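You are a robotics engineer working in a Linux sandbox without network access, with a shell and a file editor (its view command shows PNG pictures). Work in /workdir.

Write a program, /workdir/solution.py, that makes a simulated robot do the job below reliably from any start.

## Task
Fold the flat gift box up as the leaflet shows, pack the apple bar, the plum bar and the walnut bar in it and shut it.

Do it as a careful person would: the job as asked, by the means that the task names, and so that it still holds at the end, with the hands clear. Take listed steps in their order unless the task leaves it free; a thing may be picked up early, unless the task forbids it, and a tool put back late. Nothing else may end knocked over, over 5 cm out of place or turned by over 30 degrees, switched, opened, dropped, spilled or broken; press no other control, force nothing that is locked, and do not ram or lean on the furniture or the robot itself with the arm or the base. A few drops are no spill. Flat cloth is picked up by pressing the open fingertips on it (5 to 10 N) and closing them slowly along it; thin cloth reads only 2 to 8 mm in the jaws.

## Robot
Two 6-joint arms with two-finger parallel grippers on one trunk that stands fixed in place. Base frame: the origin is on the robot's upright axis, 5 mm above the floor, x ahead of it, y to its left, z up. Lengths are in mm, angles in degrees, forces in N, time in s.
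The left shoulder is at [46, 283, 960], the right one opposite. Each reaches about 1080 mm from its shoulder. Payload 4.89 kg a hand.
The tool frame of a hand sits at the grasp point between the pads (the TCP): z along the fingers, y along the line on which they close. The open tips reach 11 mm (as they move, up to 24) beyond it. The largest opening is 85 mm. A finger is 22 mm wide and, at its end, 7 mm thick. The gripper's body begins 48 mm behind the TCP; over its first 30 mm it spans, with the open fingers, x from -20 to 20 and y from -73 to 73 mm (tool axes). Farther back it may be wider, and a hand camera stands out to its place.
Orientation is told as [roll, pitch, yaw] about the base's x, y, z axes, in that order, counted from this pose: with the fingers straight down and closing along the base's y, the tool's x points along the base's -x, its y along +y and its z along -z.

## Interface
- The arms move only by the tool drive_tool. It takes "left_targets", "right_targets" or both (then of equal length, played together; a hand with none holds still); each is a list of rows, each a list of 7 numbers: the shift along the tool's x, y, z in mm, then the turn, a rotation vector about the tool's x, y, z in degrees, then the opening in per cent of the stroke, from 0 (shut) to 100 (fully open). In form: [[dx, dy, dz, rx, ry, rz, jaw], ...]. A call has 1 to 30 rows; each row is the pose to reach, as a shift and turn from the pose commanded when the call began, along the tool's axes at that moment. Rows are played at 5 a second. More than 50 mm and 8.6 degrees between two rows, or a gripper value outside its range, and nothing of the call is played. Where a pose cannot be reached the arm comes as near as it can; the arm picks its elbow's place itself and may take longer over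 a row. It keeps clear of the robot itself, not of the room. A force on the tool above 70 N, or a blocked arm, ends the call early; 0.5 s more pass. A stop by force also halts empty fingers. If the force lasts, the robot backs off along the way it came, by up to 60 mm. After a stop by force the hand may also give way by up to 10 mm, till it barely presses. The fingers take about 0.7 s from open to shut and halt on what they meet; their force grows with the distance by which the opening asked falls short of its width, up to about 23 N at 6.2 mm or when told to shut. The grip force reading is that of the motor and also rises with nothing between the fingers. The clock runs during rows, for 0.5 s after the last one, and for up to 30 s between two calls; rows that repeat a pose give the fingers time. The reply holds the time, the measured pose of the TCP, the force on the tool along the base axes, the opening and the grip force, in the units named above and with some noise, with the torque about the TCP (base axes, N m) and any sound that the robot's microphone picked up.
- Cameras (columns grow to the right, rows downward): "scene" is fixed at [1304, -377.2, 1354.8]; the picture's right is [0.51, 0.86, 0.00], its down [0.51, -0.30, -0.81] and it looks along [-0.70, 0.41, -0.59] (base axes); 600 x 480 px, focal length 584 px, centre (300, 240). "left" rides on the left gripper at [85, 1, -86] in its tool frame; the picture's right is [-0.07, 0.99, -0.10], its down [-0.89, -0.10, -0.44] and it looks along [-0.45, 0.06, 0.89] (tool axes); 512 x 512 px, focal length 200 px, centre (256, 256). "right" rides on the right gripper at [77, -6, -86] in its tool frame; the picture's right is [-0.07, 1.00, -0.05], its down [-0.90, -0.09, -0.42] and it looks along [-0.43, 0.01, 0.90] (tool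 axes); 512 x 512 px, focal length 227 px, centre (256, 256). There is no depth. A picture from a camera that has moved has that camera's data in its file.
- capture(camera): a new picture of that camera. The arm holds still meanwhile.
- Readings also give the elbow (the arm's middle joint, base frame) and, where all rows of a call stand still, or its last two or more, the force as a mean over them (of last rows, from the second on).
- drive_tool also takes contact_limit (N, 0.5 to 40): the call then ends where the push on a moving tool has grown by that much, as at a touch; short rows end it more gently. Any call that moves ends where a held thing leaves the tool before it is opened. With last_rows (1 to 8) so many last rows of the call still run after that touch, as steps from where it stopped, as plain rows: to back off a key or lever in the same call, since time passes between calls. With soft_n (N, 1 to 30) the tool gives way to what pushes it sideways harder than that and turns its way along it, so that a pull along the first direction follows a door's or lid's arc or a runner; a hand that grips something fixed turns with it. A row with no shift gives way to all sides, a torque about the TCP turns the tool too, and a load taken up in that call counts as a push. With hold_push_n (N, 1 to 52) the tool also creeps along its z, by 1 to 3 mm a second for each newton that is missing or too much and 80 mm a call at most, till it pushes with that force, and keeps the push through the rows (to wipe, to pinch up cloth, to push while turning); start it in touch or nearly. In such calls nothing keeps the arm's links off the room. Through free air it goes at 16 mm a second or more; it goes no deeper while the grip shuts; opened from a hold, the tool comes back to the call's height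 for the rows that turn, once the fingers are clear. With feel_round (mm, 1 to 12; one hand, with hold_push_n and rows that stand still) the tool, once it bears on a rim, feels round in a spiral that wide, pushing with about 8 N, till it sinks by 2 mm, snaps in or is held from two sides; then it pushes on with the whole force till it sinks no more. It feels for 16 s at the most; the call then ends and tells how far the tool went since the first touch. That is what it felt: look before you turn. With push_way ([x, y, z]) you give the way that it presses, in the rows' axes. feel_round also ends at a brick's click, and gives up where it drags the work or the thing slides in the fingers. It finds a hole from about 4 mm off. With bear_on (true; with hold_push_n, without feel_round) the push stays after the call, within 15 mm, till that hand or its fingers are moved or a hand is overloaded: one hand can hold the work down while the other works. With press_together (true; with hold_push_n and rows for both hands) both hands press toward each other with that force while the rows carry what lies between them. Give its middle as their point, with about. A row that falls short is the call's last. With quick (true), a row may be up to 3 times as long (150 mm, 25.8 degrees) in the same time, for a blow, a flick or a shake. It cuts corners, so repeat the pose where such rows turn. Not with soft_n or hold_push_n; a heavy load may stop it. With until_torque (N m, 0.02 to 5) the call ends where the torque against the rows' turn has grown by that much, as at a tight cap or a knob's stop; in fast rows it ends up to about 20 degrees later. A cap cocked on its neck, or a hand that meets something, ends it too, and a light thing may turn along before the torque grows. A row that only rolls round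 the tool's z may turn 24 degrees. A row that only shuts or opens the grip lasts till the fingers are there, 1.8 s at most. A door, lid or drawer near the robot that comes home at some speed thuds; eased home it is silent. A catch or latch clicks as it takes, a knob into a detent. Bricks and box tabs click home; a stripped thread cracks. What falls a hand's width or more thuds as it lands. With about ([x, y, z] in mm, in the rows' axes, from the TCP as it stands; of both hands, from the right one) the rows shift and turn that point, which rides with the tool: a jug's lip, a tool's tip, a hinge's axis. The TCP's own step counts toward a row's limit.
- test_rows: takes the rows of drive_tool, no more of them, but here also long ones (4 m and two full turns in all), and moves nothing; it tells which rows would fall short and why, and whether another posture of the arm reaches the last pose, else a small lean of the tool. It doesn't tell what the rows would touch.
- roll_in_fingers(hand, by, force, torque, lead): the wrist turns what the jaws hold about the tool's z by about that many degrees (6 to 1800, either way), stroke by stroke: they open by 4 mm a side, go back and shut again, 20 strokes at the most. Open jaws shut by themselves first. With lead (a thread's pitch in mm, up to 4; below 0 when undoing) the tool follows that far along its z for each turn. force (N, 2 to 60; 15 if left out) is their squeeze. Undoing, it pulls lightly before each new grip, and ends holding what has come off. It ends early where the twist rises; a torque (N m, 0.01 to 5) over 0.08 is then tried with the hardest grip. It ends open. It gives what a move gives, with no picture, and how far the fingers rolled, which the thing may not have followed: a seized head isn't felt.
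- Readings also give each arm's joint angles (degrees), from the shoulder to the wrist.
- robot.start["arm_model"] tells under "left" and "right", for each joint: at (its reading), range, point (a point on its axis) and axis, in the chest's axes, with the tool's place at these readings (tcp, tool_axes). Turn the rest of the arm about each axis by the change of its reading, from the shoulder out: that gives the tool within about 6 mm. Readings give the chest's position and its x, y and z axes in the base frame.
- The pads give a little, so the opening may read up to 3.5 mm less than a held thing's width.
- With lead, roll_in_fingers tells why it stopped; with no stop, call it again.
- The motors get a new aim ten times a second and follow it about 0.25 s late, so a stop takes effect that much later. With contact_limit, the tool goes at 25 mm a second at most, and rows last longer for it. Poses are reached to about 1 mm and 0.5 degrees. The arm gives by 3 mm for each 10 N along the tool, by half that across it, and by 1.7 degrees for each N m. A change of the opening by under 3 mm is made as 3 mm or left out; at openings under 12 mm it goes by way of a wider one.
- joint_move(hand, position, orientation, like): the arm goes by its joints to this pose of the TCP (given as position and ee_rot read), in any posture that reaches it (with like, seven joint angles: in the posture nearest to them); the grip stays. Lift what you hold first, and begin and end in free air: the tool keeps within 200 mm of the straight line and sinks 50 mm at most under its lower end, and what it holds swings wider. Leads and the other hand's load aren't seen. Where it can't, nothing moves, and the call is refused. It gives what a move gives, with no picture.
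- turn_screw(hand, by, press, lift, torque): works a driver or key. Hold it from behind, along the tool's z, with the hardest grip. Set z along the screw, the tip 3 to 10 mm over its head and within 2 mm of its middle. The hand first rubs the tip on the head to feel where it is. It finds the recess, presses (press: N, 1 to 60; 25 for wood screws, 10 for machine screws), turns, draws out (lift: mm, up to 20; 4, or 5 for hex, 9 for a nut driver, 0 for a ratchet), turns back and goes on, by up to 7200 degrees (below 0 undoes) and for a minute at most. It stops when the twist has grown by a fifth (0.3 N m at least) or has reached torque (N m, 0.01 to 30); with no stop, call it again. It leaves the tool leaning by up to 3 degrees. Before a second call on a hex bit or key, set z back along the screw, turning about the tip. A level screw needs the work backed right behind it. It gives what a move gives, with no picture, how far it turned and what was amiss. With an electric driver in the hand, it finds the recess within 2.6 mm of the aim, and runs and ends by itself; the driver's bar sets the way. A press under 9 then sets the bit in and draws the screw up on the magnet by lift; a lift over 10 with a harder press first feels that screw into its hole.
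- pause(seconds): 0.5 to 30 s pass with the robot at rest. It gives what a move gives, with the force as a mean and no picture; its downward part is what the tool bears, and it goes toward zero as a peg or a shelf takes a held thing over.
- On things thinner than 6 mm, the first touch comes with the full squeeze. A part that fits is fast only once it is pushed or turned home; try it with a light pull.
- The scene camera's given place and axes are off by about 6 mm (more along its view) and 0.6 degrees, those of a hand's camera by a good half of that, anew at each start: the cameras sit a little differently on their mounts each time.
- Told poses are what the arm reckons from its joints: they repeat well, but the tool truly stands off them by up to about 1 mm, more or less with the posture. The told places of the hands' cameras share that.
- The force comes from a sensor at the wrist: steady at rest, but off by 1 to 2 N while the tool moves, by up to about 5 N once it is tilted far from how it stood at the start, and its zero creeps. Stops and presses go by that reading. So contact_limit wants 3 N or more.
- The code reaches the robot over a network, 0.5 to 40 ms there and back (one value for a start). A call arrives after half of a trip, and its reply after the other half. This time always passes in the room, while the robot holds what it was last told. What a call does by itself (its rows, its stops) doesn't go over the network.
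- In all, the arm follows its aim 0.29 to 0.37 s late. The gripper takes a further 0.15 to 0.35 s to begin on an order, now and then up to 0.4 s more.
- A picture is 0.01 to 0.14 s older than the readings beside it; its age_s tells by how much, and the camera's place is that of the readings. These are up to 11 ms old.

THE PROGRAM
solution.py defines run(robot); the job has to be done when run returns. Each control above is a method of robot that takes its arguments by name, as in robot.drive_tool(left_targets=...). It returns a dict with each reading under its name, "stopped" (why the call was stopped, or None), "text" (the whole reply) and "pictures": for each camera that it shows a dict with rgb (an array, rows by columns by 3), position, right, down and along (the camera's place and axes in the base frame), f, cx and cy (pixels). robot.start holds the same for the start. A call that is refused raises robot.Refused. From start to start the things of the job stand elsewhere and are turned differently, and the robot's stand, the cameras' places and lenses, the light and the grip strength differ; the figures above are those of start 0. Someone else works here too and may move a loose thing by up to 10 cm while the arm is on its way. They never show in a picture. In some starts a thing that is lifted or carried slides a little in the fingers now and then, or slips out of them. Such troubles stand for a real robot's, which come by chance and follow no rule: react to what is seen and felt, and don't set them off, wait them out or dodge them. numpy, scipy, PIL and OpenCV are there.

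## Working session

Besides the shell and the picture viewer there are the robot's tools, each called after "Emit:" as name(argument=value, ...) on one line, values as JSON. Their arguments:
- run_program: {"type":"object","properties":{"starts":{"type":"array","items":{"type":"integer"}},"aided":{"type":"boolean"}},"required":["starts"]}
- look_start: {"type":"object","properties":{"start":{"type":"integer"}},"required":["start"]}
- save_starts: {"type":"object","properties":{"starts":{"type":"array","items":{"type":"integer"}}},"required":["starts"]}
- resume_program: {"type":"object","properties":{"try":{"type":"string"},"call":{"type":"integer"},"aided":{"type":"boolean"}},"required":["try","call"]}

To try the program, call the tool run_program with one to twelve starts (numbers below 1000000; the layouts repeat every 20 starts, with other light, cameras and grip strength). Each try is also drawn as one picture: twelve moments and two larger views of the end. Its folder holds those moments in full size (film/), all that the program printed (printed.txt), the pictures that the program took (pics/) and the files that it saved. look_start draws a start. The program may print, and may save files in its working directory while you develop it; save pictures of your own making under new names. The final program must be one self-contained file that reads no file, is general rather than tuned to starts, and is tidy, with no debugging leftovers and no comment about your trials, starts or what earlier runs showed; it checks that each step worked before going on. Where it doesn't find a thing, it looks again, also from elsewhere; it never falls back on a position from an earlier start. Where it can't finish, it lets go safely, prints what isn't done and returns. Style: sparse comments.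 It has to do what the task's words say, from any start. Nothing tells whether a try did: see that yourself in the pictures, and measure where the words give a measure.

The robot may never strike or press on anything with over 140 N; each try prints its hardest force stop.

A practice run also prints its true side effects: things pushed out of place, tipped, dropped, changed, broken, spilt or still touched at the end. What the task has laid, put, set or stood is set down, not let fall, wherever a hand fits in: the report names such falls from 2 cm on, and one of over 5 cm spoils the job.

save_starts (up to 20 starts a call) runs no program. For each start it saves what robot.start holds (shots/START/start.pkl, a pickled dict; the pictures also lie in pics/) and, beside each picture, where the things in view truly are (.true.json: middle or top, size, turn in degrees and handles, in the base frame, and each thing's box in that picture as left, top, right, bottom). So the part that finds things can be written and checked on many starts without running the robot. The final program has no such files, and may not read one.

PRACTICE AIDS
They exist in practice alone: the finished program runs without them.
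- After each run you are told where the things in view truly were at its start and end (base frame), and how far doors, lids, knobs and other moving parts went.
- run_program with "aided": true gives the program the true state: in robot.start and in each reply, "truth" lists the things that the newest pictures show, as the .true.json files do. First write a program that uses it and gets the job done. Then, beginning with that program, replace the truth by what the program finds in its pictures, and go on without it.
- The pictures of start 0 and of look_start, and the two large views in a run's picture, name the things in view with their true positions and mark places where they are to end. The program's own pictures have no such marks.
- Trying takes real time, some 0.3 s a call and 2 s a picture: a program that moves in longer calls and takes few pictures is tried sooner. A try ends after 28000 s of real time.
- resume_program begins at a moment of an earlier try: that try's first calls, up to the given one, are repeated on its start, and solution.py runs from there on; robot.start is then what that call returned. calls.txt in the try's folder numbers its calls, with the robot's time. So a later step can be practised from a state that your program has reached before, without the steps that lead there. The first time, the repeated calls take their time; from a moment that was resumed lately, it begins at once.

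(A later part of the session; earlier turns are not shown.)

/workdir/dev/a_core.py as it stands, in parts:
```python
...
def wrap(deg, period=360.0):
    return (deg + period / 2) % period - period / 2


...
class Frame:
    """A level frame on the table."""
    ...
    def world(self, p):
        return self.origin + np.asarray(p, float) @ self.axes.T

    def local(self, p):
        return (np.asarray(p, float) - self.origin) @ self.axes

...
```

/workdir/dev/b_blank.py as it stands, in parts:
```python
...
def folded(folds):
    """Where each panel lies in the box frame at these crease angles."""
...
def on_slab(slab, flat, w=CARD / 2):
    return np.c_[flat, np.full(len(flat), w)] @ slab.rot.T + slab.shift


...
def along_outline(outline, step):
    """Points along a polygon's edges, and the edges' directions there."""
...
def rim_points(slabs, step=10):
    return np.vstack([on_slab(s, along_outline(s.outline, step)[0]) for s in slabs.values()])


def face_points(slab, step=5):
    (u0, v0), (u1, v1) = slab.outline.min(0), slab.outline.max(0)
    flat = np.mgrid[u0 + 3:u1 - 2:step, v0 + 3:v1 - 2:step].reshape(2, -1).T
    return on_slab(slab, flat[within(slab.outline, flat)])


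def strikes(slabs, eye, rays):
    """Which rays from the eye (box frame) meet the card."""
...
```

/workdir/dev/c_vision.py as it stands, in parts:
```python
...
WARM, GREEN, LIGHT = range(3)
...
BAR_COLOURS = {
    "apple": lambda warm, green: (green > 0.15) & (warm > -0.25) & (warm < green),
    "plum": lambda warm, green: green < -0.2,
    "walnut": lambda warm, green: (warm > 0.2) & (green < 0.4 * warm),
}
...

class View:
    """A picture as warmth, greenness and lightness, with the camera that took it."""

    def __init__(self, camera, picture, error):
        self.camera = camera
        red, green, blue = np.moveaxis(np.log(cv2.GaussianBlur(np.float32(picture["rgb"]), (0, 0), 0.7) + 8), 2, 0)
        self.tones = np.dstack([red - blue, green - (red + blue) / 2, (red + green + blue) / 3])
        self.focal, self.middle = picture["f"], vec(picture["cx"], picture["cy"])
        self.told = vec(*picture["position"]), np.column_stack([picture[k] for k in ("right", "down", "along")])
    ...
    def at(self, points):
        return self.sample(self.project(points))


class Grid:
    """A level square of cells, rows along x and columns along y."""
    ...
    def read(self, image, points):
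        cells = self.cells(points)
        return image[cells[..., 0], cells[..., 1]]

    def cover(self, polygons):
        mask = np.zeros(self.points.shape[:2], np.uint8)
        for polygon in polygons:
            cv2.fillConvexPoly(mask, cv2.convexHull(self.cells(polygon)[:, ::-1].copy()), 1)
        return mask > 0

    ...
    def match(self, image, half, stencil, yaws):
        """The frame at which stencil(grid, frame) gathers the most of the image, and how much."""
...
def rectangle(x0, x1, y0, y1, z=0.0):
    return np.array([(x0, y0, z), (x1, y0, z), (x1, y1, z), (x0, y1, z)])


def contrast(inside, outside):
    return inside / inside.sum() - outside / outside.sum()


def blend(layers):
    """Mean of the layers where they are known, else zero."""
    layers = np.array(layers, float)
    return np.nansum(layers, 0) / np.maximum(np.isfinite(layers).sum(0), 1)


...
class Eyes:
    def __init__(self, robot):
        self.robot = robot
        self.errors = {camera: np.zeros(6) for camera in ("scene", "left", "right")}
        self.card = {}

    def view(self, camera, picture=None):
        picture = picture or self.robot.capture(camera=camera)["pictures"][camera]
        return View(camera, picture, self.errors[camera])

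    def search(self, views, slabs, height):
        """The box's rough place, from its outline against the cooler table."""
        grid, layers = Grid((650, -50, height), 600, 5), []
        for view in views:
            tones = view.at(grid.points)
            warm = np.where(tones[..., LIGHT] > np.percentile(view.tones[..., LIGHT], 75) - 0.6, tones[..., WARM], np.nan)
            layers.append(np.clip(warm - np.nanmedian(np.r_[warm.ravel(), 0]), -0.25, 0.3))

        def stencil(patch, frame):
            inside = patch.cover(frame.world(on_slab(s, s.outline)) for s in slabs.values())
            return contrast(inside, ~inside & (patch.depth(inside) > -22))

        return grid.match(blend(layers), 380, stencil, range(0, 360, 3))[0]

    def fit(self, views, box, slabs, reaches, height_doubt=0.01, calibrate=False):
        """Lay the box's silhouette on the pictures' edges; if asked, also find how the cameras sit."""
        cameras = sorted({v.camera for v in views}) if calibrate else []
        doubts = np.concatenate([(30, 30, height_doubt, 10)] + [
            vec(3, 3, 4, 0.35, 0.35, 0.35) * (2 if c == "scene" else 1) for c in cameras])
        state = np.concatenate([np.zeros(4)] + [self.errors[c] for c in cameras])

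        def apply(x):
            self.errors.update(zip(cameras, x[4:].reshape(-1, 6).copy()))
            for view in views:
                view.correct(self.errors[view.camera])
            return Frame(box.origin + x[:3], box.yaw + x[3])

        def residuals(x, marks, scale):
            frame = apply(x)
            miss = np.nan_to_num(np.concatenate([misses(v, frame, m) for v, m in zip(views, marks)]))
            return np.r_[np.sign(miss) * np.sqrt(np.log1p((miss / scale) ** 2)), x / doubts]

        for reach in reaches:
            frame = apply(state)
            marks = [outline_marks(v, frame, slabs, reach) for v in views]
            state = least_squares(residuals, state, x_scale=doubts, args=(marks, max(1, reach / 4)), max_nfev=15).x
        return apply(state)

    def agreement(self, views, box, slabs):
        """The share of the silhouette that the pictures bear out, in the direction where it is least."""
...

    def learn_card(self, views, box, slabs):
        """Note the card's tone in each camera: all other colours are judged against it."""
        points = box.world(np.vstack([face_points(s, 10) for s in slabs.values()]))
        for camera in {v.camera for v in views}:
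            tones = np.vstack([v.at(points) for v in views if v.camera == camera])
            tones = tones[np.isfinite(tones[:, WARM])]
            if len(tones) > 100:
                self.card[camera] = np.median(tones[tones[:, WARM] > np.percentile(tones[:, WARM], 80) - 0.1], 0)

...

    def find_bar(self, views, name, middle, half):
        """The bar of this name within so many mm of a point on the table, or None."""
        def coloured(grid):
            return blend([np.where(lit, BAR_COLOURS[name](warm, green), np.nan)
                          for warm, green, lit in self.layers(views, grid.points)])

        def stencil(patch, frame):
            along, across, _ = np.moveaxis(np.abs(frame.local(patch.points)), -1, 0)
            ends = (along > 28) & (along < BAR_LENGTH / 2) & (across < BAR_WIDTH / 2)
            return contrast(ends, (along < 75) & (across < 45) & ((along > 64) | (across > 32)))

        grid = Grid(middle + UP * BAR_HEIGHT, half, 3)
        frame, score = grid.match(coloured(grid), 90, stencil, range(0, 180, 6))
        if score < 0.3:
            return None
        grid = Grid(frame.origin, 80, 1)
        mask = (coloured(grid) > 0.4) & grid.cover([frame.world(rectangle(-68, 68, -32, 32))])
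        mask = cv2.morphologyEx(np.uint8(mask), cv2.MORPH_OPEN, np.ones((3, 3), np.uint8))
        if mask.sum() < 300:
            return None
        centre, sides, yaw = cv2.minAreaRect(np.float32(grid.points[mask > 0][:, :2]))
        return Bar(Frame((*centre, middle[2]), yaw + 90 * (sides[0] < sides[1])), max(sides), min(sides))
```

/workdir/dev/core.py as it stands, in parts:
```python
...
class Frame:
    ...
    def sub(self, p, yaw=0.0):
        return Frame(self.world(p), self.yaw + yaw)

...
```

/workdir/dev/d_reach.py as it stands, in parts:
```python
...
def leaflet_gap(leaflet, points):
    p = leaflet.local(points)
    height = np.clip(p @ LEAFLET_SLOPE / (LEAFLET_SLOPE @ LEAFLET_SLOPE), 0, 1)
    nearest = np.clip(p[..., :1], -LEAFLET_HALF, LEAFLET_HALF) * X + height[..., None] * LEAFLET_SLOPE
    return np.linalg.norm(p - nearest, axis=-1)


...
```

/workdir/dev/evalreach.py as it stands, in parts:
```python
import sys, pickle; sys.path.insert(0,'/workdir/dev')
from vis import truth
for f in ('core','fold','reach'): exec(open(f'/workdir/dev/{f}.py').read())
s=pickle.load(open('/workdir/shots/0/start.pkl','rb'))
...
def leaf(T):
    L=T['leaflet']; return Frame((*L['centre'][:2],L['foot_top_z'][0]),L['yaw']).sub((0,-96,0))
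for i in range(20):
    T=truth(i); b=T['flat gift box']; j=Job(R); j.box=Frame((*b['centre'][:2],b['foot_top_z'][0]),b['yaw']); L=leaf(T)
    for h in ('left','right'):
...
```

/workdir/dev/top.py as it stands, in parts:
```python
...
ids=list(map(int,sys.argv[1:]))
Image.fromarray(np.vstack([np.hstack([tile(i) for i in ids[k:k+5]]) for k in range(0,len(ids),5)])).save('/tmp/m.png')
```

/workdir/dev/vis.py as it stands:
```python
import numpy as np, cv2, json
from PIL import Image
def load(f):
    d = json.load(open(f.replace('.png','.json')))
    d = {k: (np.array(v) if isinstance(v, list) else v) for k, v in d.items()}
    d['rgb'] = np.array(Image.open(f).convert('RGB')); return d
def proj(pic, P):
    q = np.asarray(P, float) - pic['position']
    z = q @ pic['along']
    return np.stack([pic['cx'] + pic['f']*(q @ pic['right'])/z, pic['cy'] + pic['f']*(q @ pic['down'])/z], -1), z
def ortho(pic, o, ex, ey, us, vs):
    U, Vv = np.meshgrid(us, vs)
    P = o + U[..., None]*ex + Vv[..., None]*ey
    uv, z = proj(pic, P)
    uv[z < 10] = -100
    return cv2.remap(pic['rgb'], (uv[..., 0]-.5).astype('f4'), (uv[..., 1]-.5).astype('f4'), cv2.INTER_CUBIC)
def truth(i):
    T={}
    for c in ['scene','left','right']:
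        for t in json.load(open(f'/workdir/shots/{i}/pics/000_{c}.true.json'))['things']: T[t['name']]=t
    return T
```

```bash
cd /workdir/dev; python3 - <<'E'
s=open('c_vision.py').read()
a=s.index('    def search(self'); b=s.index('    def fit(self')
s=s[:a]+'''    def search(self, views, slabs, middle, half):
        """The box's rough place near a point of the table, from its outline against the cooler table."""
        grid, layers = Grid(middle, half, 5), []
        for view in views:
            tones = view.at(grid.points)
            warm = np.where(tones[..., LIGHT] > np.percentile(view.tones[..., LIGHT], 75) - 0.6, tones[..., WARM], np.nan)
            warm -= np.nanpercentile(np.r_[warm.ravel(), 0], 15)
            layers.append(np.interp(warm, [0, 0.35, 0.65, 0.9], [-1, 1, 1, -1]))

        def stencil(patch, frame):
            inside = patch.cover(frame.world(on_slab(s, s.outline)) for s in slabs.values())
            return contrast(inside, ~inside & (patch.depth(inside) > -22))

        return grid.match(blend(layers), 380, stencil, range(0, 360, 3))[0]

'''+s[b:]
a=s.index('    def learn_card(self'); b=s.index('    def find_bar(self')
s=s[:a]+'''    def learn_tones(self, views, box):
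        """Note the tones of the flat card and of the table in each camera: colours are judged against them."""
        grid = Grid(box.origin, 400, 5)
        depth = grid.depth(grid.cover(box.world(on_slab(s, s.outline)) for s in folded({}).values()))
        for camera in {v.camera for v in views}:
            card, table = (np.vstack([v.at(grid.points[where]) for v in views if v.camera == camera])
                           for where in (depth > 8, (depth < -10) & (depth > -45)))
            card, table = (tones[np.isfinite(tones[:, WARM])] for tones in (card, table))
            if len(card) > 400:
                card = np.median(card[card[:, WARM] > np.percentile(card[:, WARM], 80) - 0.1], 0)
                table = table[(table[:, LIGHT] > card[LIGHT] - 0.75) & (table[:, WARM] < card[WARM] - 0.2)]
                if len(table) > 100:
                    self.card[camera], self.table[camera] = card, np.median(table, 0) - card

    def share(self, views, points, test):
        """In what share of the views that see each point its tones, less the card's, pass the test."""
        votes = [np.full(points.shape[:-1], np.nan)]
        for view in views:
            if view.camera in self.card:
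                tones = np.moveaxis(view.at(points) - self.card[view.camera], -1, 0)
                votes.append(np.where(tones[LIGHT] > -0.8, test(*tones, self.table[view.camera]), np.nan))
        return blend(votes)

    def shows(self, views, box, folds, name, otherwise):
        """How much of a panel is seen where it would be with other crease angles."""
        slabs, seen, card = folded(folds), 3, 0
        points = face_points(folded({**folds, **otherwise})[name])
        for view in views:
            eye = box.local(view.eye)
            apart = ~strikes(slabs, eye, points - eye)
            seen += self.share([view], box.world(points), lambda *_: True) @ apart
            card += self.share([view], box.world(points), is_card) @ apart
        return card / seen

    def find_table(self, views, box):
        """A grid round the box, and how far each of its cells lies inside the table's edge."""
        grid = Grid(box.origin, 700, 5)
        bare = grid.depth(self.share(views, grid.points, is_table) > 0.6) > 8
        _, parts = cv2.connectedComponents(np.uint8(bare), connectivity=4)
        near = parts[grid.cover([box.world(rectangle(-170, 170, -220, 370))]) & bare]
        cells = np.isin(parts, np.flatnonzero(np.bincount(near) > 30))
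        return grid, grid.depth(grid.cover([np.vstack([grid.points[cells], box.origin])])) + 20

    def find_leaflet(self, views, box):
        """The middle of the leaflet's foot, y toward its back; None if there is none."""
        grid = Grid(box.origin, 700, 5)
        paper = self.share(views, grid.points, is_paper)

        def stencil(patch, frame):
            def strip(half, y0, y1):
                return patch.cover([frame.world(rectangle(-half, half, y0, y1))])

            foot = strip(LEAFLET_HALF, 3, 20)
            return (2 * contrast(foot, strip(LEAFLET_HALF, -25, -3))
                    + contrast(foot & ~strip(LEAFLET_HALF - 50, 0, 25), strip(LEAFLET_HALF + 50, 3, 20) & ~foot))

        leaflet, score = grid.match(paper - self.share(views, grid.points, is_table), 270, stencil, range(0, 360, 2))
        self.score = score
        return leaflet if score > 2.5 else None

'''+s[b:]
s=s.replace('''            return blend([np.where(lit, BAR_COLOURS[name](warm, green), np.nan)
                          for warm, green, lit in self.layers(views, grid.points)])
''','''            return self.share(views, grid.points, BAR_COLOURS[name])
''')
s=s.replace('lambda warm, green:','lambda warm, green, *_:').replace("self.card = {}","self.card, self.table = {}, {}")
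s=s.replace('''class View:''','''def is_card(warm, green, *_):
    return (np.abs(warm) < 0.16) & (np.abs(green) < 0.12)


def is_table(warm, green, light, table):
    return (np.abs(warm / table[WARM] - 1.05) < 0.25) & (np.abs(green - table[GREEN]) < 0.1) & (light < table[LIGHT] + 0.25)


def is_paper(warm, green, light, table):
    return (np.abs(warm / table[WARM] - 0.5) < 0.3) & (np.abs(green) < 0.13) & (light > table[LIGHT] / 3)


class View:''')
open('c_vision.py','w').write(s)
E
cat > tv.py <<'E'
import sys, pickle, time; sys.path.insert(0,'/workdir/dev')
from vis import truth
for f in ('a_core','b_blank','c_vision','d_reach'): exec(open(f'/workdir/dev/{f}.py').read())
cv2.setNumThreads(1)
def one(i):
    T=truth(i); b=T['flat gift box']; B=Frame((*b['centre'][:2],b['foot_top_z'][0]),b['yaw'])
    s=pickle.load(open(f'/workdir/shots/{i}/start.pkl','rb')); e=Eyes(None); t=time.process_time()
    V=[e.view(c,p) for c,p in s['pictures'].items()]; sl=folded({})
    f0=e.search(V,sl,(650,-50,740),600); f=e.fit(V,f0,sl,(25,12,5),10,True); e.learn_tones(V,f)
    d=lambda f,B,p=360: 'None' if f is None else '(%.0f %.0f %.0f %.0fd)'%(*B.local(f.origin),wrap(f.yaw-B.yaw,p))
    L=T['leaflet']; Lf=Frame((*L['centre'][:2],B.origin[2]),L['yaw']).sub((0,-96,0))
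    out=f"{i} {d(f,B)} q{e.agreement(V,f,sl):.2f} L{d(e.find_leaflet(V,f),Lf)} {e.score:.1f}"
    for n in BAR_COLOURS:
        bar=e.find_bar(V,n,f.origin,560); t_=T[n+' bar']
        out+=' '+n[0]+('None' if bar is None else '%.0f/%.0f'%(np.linalg.norm(bar.frame.origin[:2]-t_['centre'][:2]),wrap(bar.frame.yaw-t_['yaw'],180)))
    g,dep=e.find_table(V,f)
    im=np.dstack([e.share(V,g.points,is_paper)*255,(dep>0)*90+e.share(V,g.points,is_card)*100,e.share(V,g.points,is_table)*255])[::-1,::-1]
    return out+' %.1fs'%(time.process_time()-t), cv2.resize(np.uint8(im),(200,200),interpolation=cv2.INTER_AREA)
from multiprocessing import Pool
with Pool(2) as p: R=p.map(one,range(40))
print('\n'.join(r[0] for r in R))
from PIL import Image
Image.fromarray(np.vstack([np.hstack([r[1] for r in R[k:k+8]]) for k in range(0,40,8)])).save('/tmp/m.png')
E
rm -f /tmp/m.png; OMP_NUM_THREADS=1 python3 tv.py
```

```text
0 (-1 -3 1 -0d) q0.73 L(-2 1 1 -1d) 4.3 a6/0 p7/-0 w499/-76 2.4s
1 (-1 -4 4 0d) q0.89 L(-5 -1 4 0d) 4.0 a3/0 p8/-0 w4/0 2.4s
2 (-1 0 -1 0d) q0.96 L(0 -2 -1 0d) 4.3 a11/1 p6/0 w8/-2 2.4s
3 (2 -3 1 -0d) q0.94 L(-4 -1 1 -1d) 4.4 a5/0 p6/-3 w8/0 2.4s
4 (-1 -2 -3 0d) q0.93 L(2 -1 -3 0d) 4.0 a7/-1 p7/-1 w7/8 2.4s
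5 (-1 0 1 -0d) q0.93 L(-2 2 1 0d) 4.5 a5/-0 p9/1 w8/-1 2.4s
6 (1 4 -0 -0d) q0.90 L(-2 -1 -0 0d) 5.0 a12/0 p7/-1 w8/-1 2.3s
7 (-3 -2 -0 0d) q0.83 L(-8 1 -0 -1d) 4.1 a2/0 p6/-1 w8/-1 2.4s
8 (-1 -1 0 0d) q0.77 L(5 -1 0 0d) 4.3 a3/-0 p9/-1 w2/0 2.4s
9 (-1 -3 -0 1d) q0.91 L(-2 -0 -0 0d) 4.6 a5/0 p4/1 w10/0 2.4s
10 (-1 -4 5 1d) q0.92 L(-8 -1 5 -1d) 4.5 a11/0 p8/0 w8/0 2.4s
11 (-0 -3 0 0d) q0.67 L(2 -3 0 0d) 4.3 a3/2 p9/-0 w6/-1 2.4s
12 (-3 -1 2 -0d) q0.94 L(6 2 2 0d) 4.4 a3/12 p4/-2 w10/-0 2.4s
13 (1 -1 1 0d) q0.89 L(-10 -2 1 -1d) 3.8 a1/0 p6/2 w3/-0 2.4s
14 (-1 -3 4 0d) q0.98 L(-3 2 4 0d) 4.4 a1/-0 p3/0 w3/0 2.4s
15 (-2 -2 -1 -0d) q0.92 L(-8 1 -1 -1d) 4.8 a3/-1 p6/-1 w6/-1 2.4s
16 (0 -5 6 -0d) q0.98 L(-10 -3 6 -1d) 3.9 a5/0 p1/0 w463/-42 2.5s
17 (-2 -4 6 -0d) q0.73 L(-8 -0 6 0d) 4.2 a3/0 p2/0 w2/0 2.5s
18 (0 -5 -0 -0d) q0.96 L(-7 -1 -0 0d) 4.6 a4/2 p632/62 w6/0 2.4s
19 (-1 -3 1 0d) q0.96 L(-5 1 1 0d) 4.3 a2/-0 p1/0 w5/-1 2.5s
20 (-3 -1 3 -1d) q0.81 L(-11 -0 3 -1d) 4.4 a9/-0 p5/-0 w3/-0 2.4s
21 (0 0 -2 0d) q0.89 L(-0 -1 -2 0d) 3.7 a7/-0 p6/-1 w10/1 2.4s
22 (3 3 -1 0d) q0.97 L(-3 0 -1 0d) 4.5 a3/2 p6/-0 w210/-89 2.3s
23 (1 -2 -1 -0d) q0.90 L(-1 1 -1 1d) 4.6 a2/0 p4/-0 w6/0 2.2s
24 (-0 -4 -1 0d) q0.94 L(10 -0 -1 0d) 4.2 a6/-0 p11/0 w12/-0 2.2s
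25 (-3 -0 1 -0d) q0.94 L(2 4 1 0d) 4.8 a5/0 p9/0 w3/1 2.5s
26 (-2 2 2 -0d) q0.94 L(-0 -3 2 0d) 4.7 a11/-0 p6/-0 w11/-0 2.4s
27 (-2 -2 3 0d) q0.91 L(7 1 3 -1d) 4.5 a4/-0 p6/-0 w3/0 2.3s
28 (2 -2 -1 -0d) q0.84 L(-6 -3 -1 0d) 3.8 a8/-0 p7/-0 w6/1 2.2s
29 (1 -2 3 0d) q0.97 L(-2 -2 3 0d) 4.1 a7/0 p5/1 w9/4 2.2s
30 (-5 -1 5 1d) q0.91 L(-7 4 5 -1d) 4.4 a10/-0 p8/0 w3/0 2.2s
31 (0 -5 6 0d) q0.77 L(0 -4 6 0d) 4.8 a7/-1 p5/-0 w13/1 2.3s
32 (1 -1 1 0d) q0.95 L(-0 3 1 0d) 4.3 a3/-3 p6/0 w6/1 2.3s
33 (0 -3 -0 0d) q0.91 L(-2 2 -0 -1d) 4.1 a5/0 p4/-1 w6/-0 2.2s
34 (1 -6 6 0d) q0.98 L(-0 -5 6 -2d) 4.5 a3/-1 p9/4 w7/1 2.3s
35 (2 -0 -0 -0d) q0.95 L(-0 -2 -0 -1d) 5.1 a7/0 p6/-1 w8/-0 2.2s
36 (1 -1 2 -0d) q0.98 L(3 -4 2 -1d) 4.4 a6/-0 p4/-1 w10/0 2.2s
37 (-2 -6 4 0d) q0.74 L(-9 7 4 2d) 4.5 a4/-0 p5/1 w6/1 2.2s
38 (1 -0 2 -0d) q0.98 L(3 -0 2 0d) 4.4 a5/0 p7/1 w7/0 2.2s
39 (-2 -3 2 0d) q0.93 L(-9 3 2 0d) 4.2 a2/1 p2/0 w8/-0 2.3s
```

View /tmp/m.png

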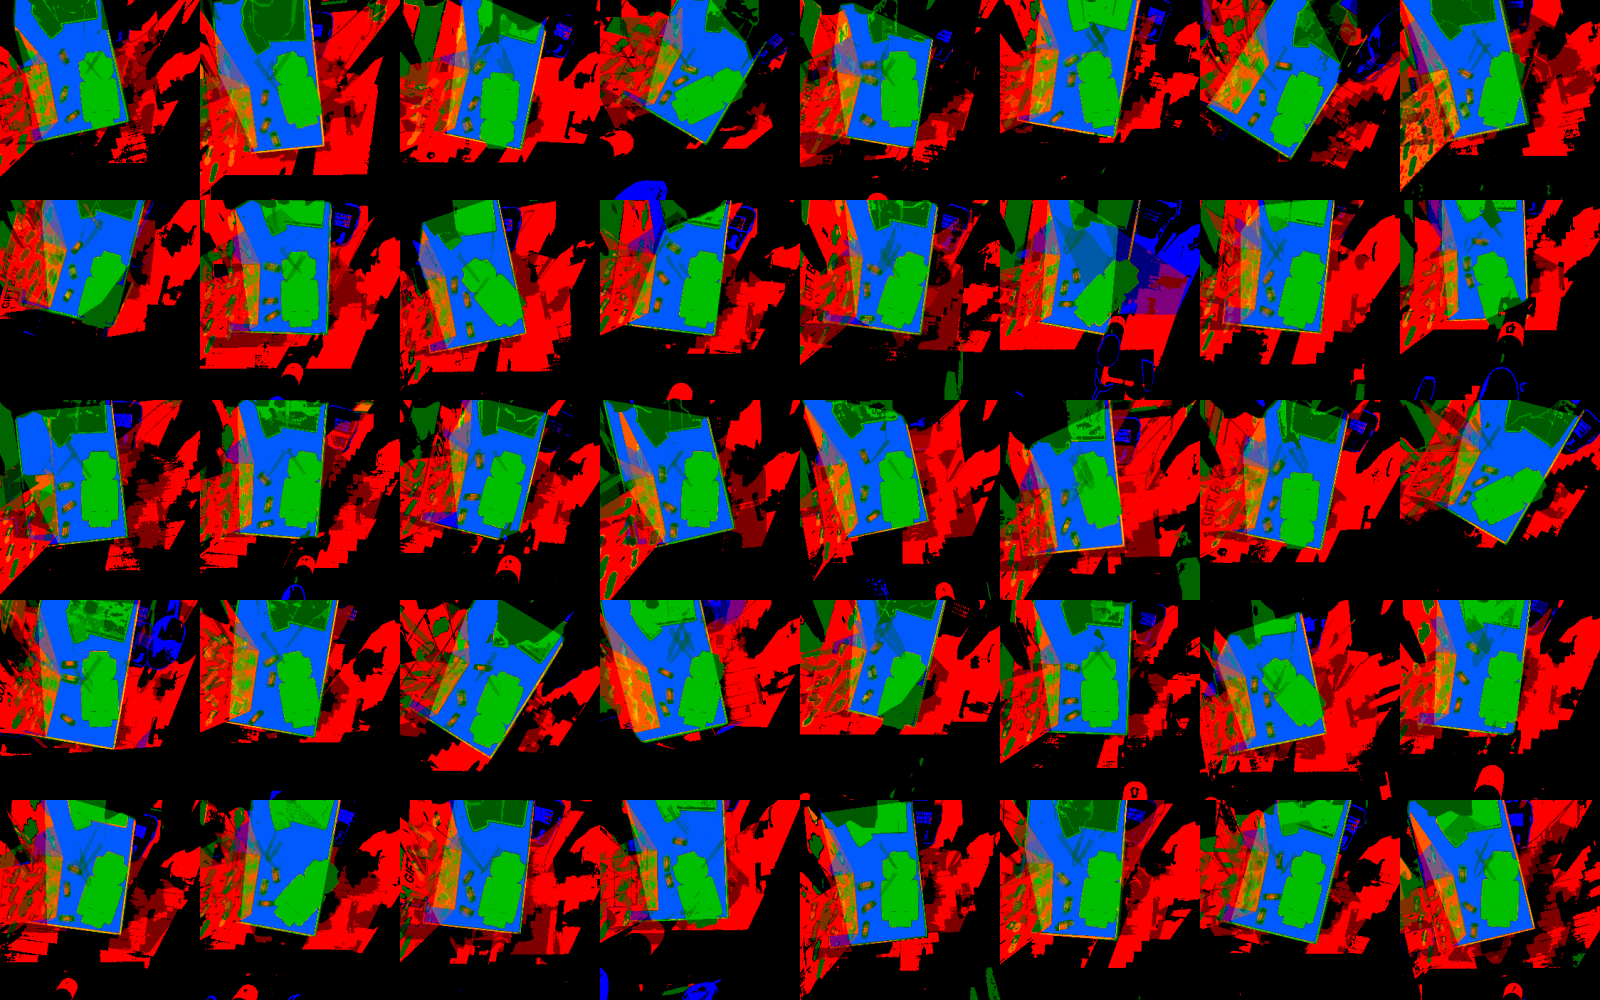

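```bash
cd /workdir; cat dev/t2.py; cat > /tmp/s.py <<'E'
import sys; sys.path.insert(0,'/workdir/dev')
from vis import truth
for f in ('a_core','b_blank','c_vision','d_reach'): exec(open(f'/workdir/dev/{f}.py').read())
rim=rim_points(folded({}),3)
for i in range(20):
    T=truth(i); b=T['flat gift box']; B=Frame((*b['centre'][:2],b['foot_top_z'][0]),b['yaw'])
    L=T['leaflet']; Lf=Frame((*L['centre'][:2],B.origin[2]),L['yaw']).sub((0,-96,0)); o=''
    P={}
    for n in BAR_COLOURS:
        t=T[n+' bar']; l,w,h=t['size']; P[n]=Frame((*t['centre'][:2],B.origin[2]),t['yaw']).world(along_outline(rectangle(-l/2,l/2,-w/2,w/2),3)[0])
    for n,p in P.items():
        D=lambda a,b: np.linalg.norm(a[:,None]-b,axis=2).min()
        o+=' %s b%.0f l%.0f o%.0f'%(n[0],D(B.local(p),rim),leaflet_gap(Lf,p).min(),min(D(p,q) for m,q in P.items() if m!=n))
    print(i,o)
E
python3 /tmp/s.py; dev/lg 1 022_start0 | grep -i "lock\|click\|bend\|raise_f" | tail -25
```

```text
def run(robot):
    spy, job, arms = setup(robot, 65)
    try:
        job.bend_front('right')
        job.lock_front('right')
        if 'click' not in arms.heard: raise Failed('no click')
        arms.grip('right', 0)
        arms.shift('right', -job.box.axes[:,1]*90, step=15)
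        job.box = true_box(spy.truth)
        arms.grip('right', 30)
        arms.shift('right', UP*80)
        arms.go('right', job.hold_pose('right',140,215,90,0,0))
        job.hold('left', 25, 200, 36)
        arms.look('right')
        job.fold_wing('right')
        job.fold_flap('right')
        job.let_go('left')
        arms.go('left', job.hold_pose('left',135,215,90,0))
        job.hold('right', 25, 200, 36)
        job.fold_wing('left')
        job.let_go('right')
        arms.look('scene')
    except Failed as e: log('FAILED', e)
0  a b18 l60 o98 p b60 l114 o150 w b79 l47 o98
1  a b102 l38 o33 p b63 l69 o80 w b108 l103 o33
2  a b57 l48 o53 p b16 l64 o53 w b57 l35 o149
3  a b27 l51 o29 p b17 l31 o44 w b39 l60 o29
4  a b54 l61 o221 p b40 l61 o51 w b23 l16 o51
5  a b14 l102 o43 p b131 l47 o174 w b15 l53 o43
6  a b30 l55 o178 p b99 l98 o56 w b78 l47 o56
7  a b49 l89 o22 p b89 l75 o69 w b59 l30 o22
8  a b66 l71 o71 p b117 l35 o74 w b70 l50 o71
9  a b13 l45 o46 p b24 l28 o46 w b13 l36 o182
10  a b28 l30 o45 p b19 l107 o45 w b124 l87 o104
11  a b100 l22 o95 p b132 l38 o95 w b85 l89 o165
12  a b53 l47 o78 p b74 l34 o78 w b28 l26 o131
13  a b61 l100 o41 p b3 l43 o44 w b76 l44 o41
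14  a b29 l35 o57 p b96 l39 o25 w b39 l66 o25
15  a b25 l59 o17 p b52 l123 o101 w b16 l53 o17
16  a b96 l26 o57 p b37 l32 o57 w b52 l27 o91
17  a b57 l44 o54 p b85 l35 o73 w b63 l89 o54
18  a b8 l30 o62 p b56 l58 o177 w b80 l27 o62
19  a b45 l39 o69 p b27 l18 o69 w b117 l42 o137
66 bend_front 156s r(23,-60,47) F(0,-0,5) | B(0,-0,2,0d) IW=104 WT=15 LBE=93 RFE=90 LS=89 FW=90 RS=88 LFE=90 RBE=92
67 bend_front 160s l(-25,33,6) F(-2,0,30) g22 r(23,-60,46) F(0,-0,4) | IW=106
68 bend_front 162s r(24,-146,100) F(-0,-0,0) | IW=59 WT=4 FW=51 LFE=88 RFE=88
69 lock_front 164s r(24,-105,56) F(-0,-1,-1) g70 |
70 lock_front 166s r(23,-62,66) F(-1,-4,-1) g71 | RFE=90 FW=89 LFE=90
71 lock_front 170s r(23,-73,36) F(-0,-3,4) g31 | WT=12 IW=108 FW=90
72 lock_front 173s r(24,-81,26) F(-0,-0,15) g12 | WT=45 IW=126
74 lock_front 177s l(-49,-85,61) F(-0,-0,-0) | WT=57 IW=121
75 lock_front 179s l(-50,-85,58) F(-0,-0,-0) |
76 lock_front 180s l(-49,-84,57) F(-0,0,4) |
77 lock_front 181s l(-49,-84,57) F(-1,-0,5) | WT=58
78 lock_front 182s l(-49,-85,56) F(-1,-0,6) | IW=120
79 lock_front 183s l(-49,-85,56) F(-2,-2,14) | WT=62 IW=118
80 lock_front 184s l(-50,-85,55) F(-3,-3,19) | WT=66 IW=114
81 lock_front 185s l(-50,-84,55) F(-2,-3,27) | WT=73 IW=108
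82 lock_front 186s l(-50,-84,54) F(-5,-5,39) | WT=80 IW=101 heard: click, click
83 lock_front 187s l(-49,-84,86) F(-0,-0,-0) | FW=90
```

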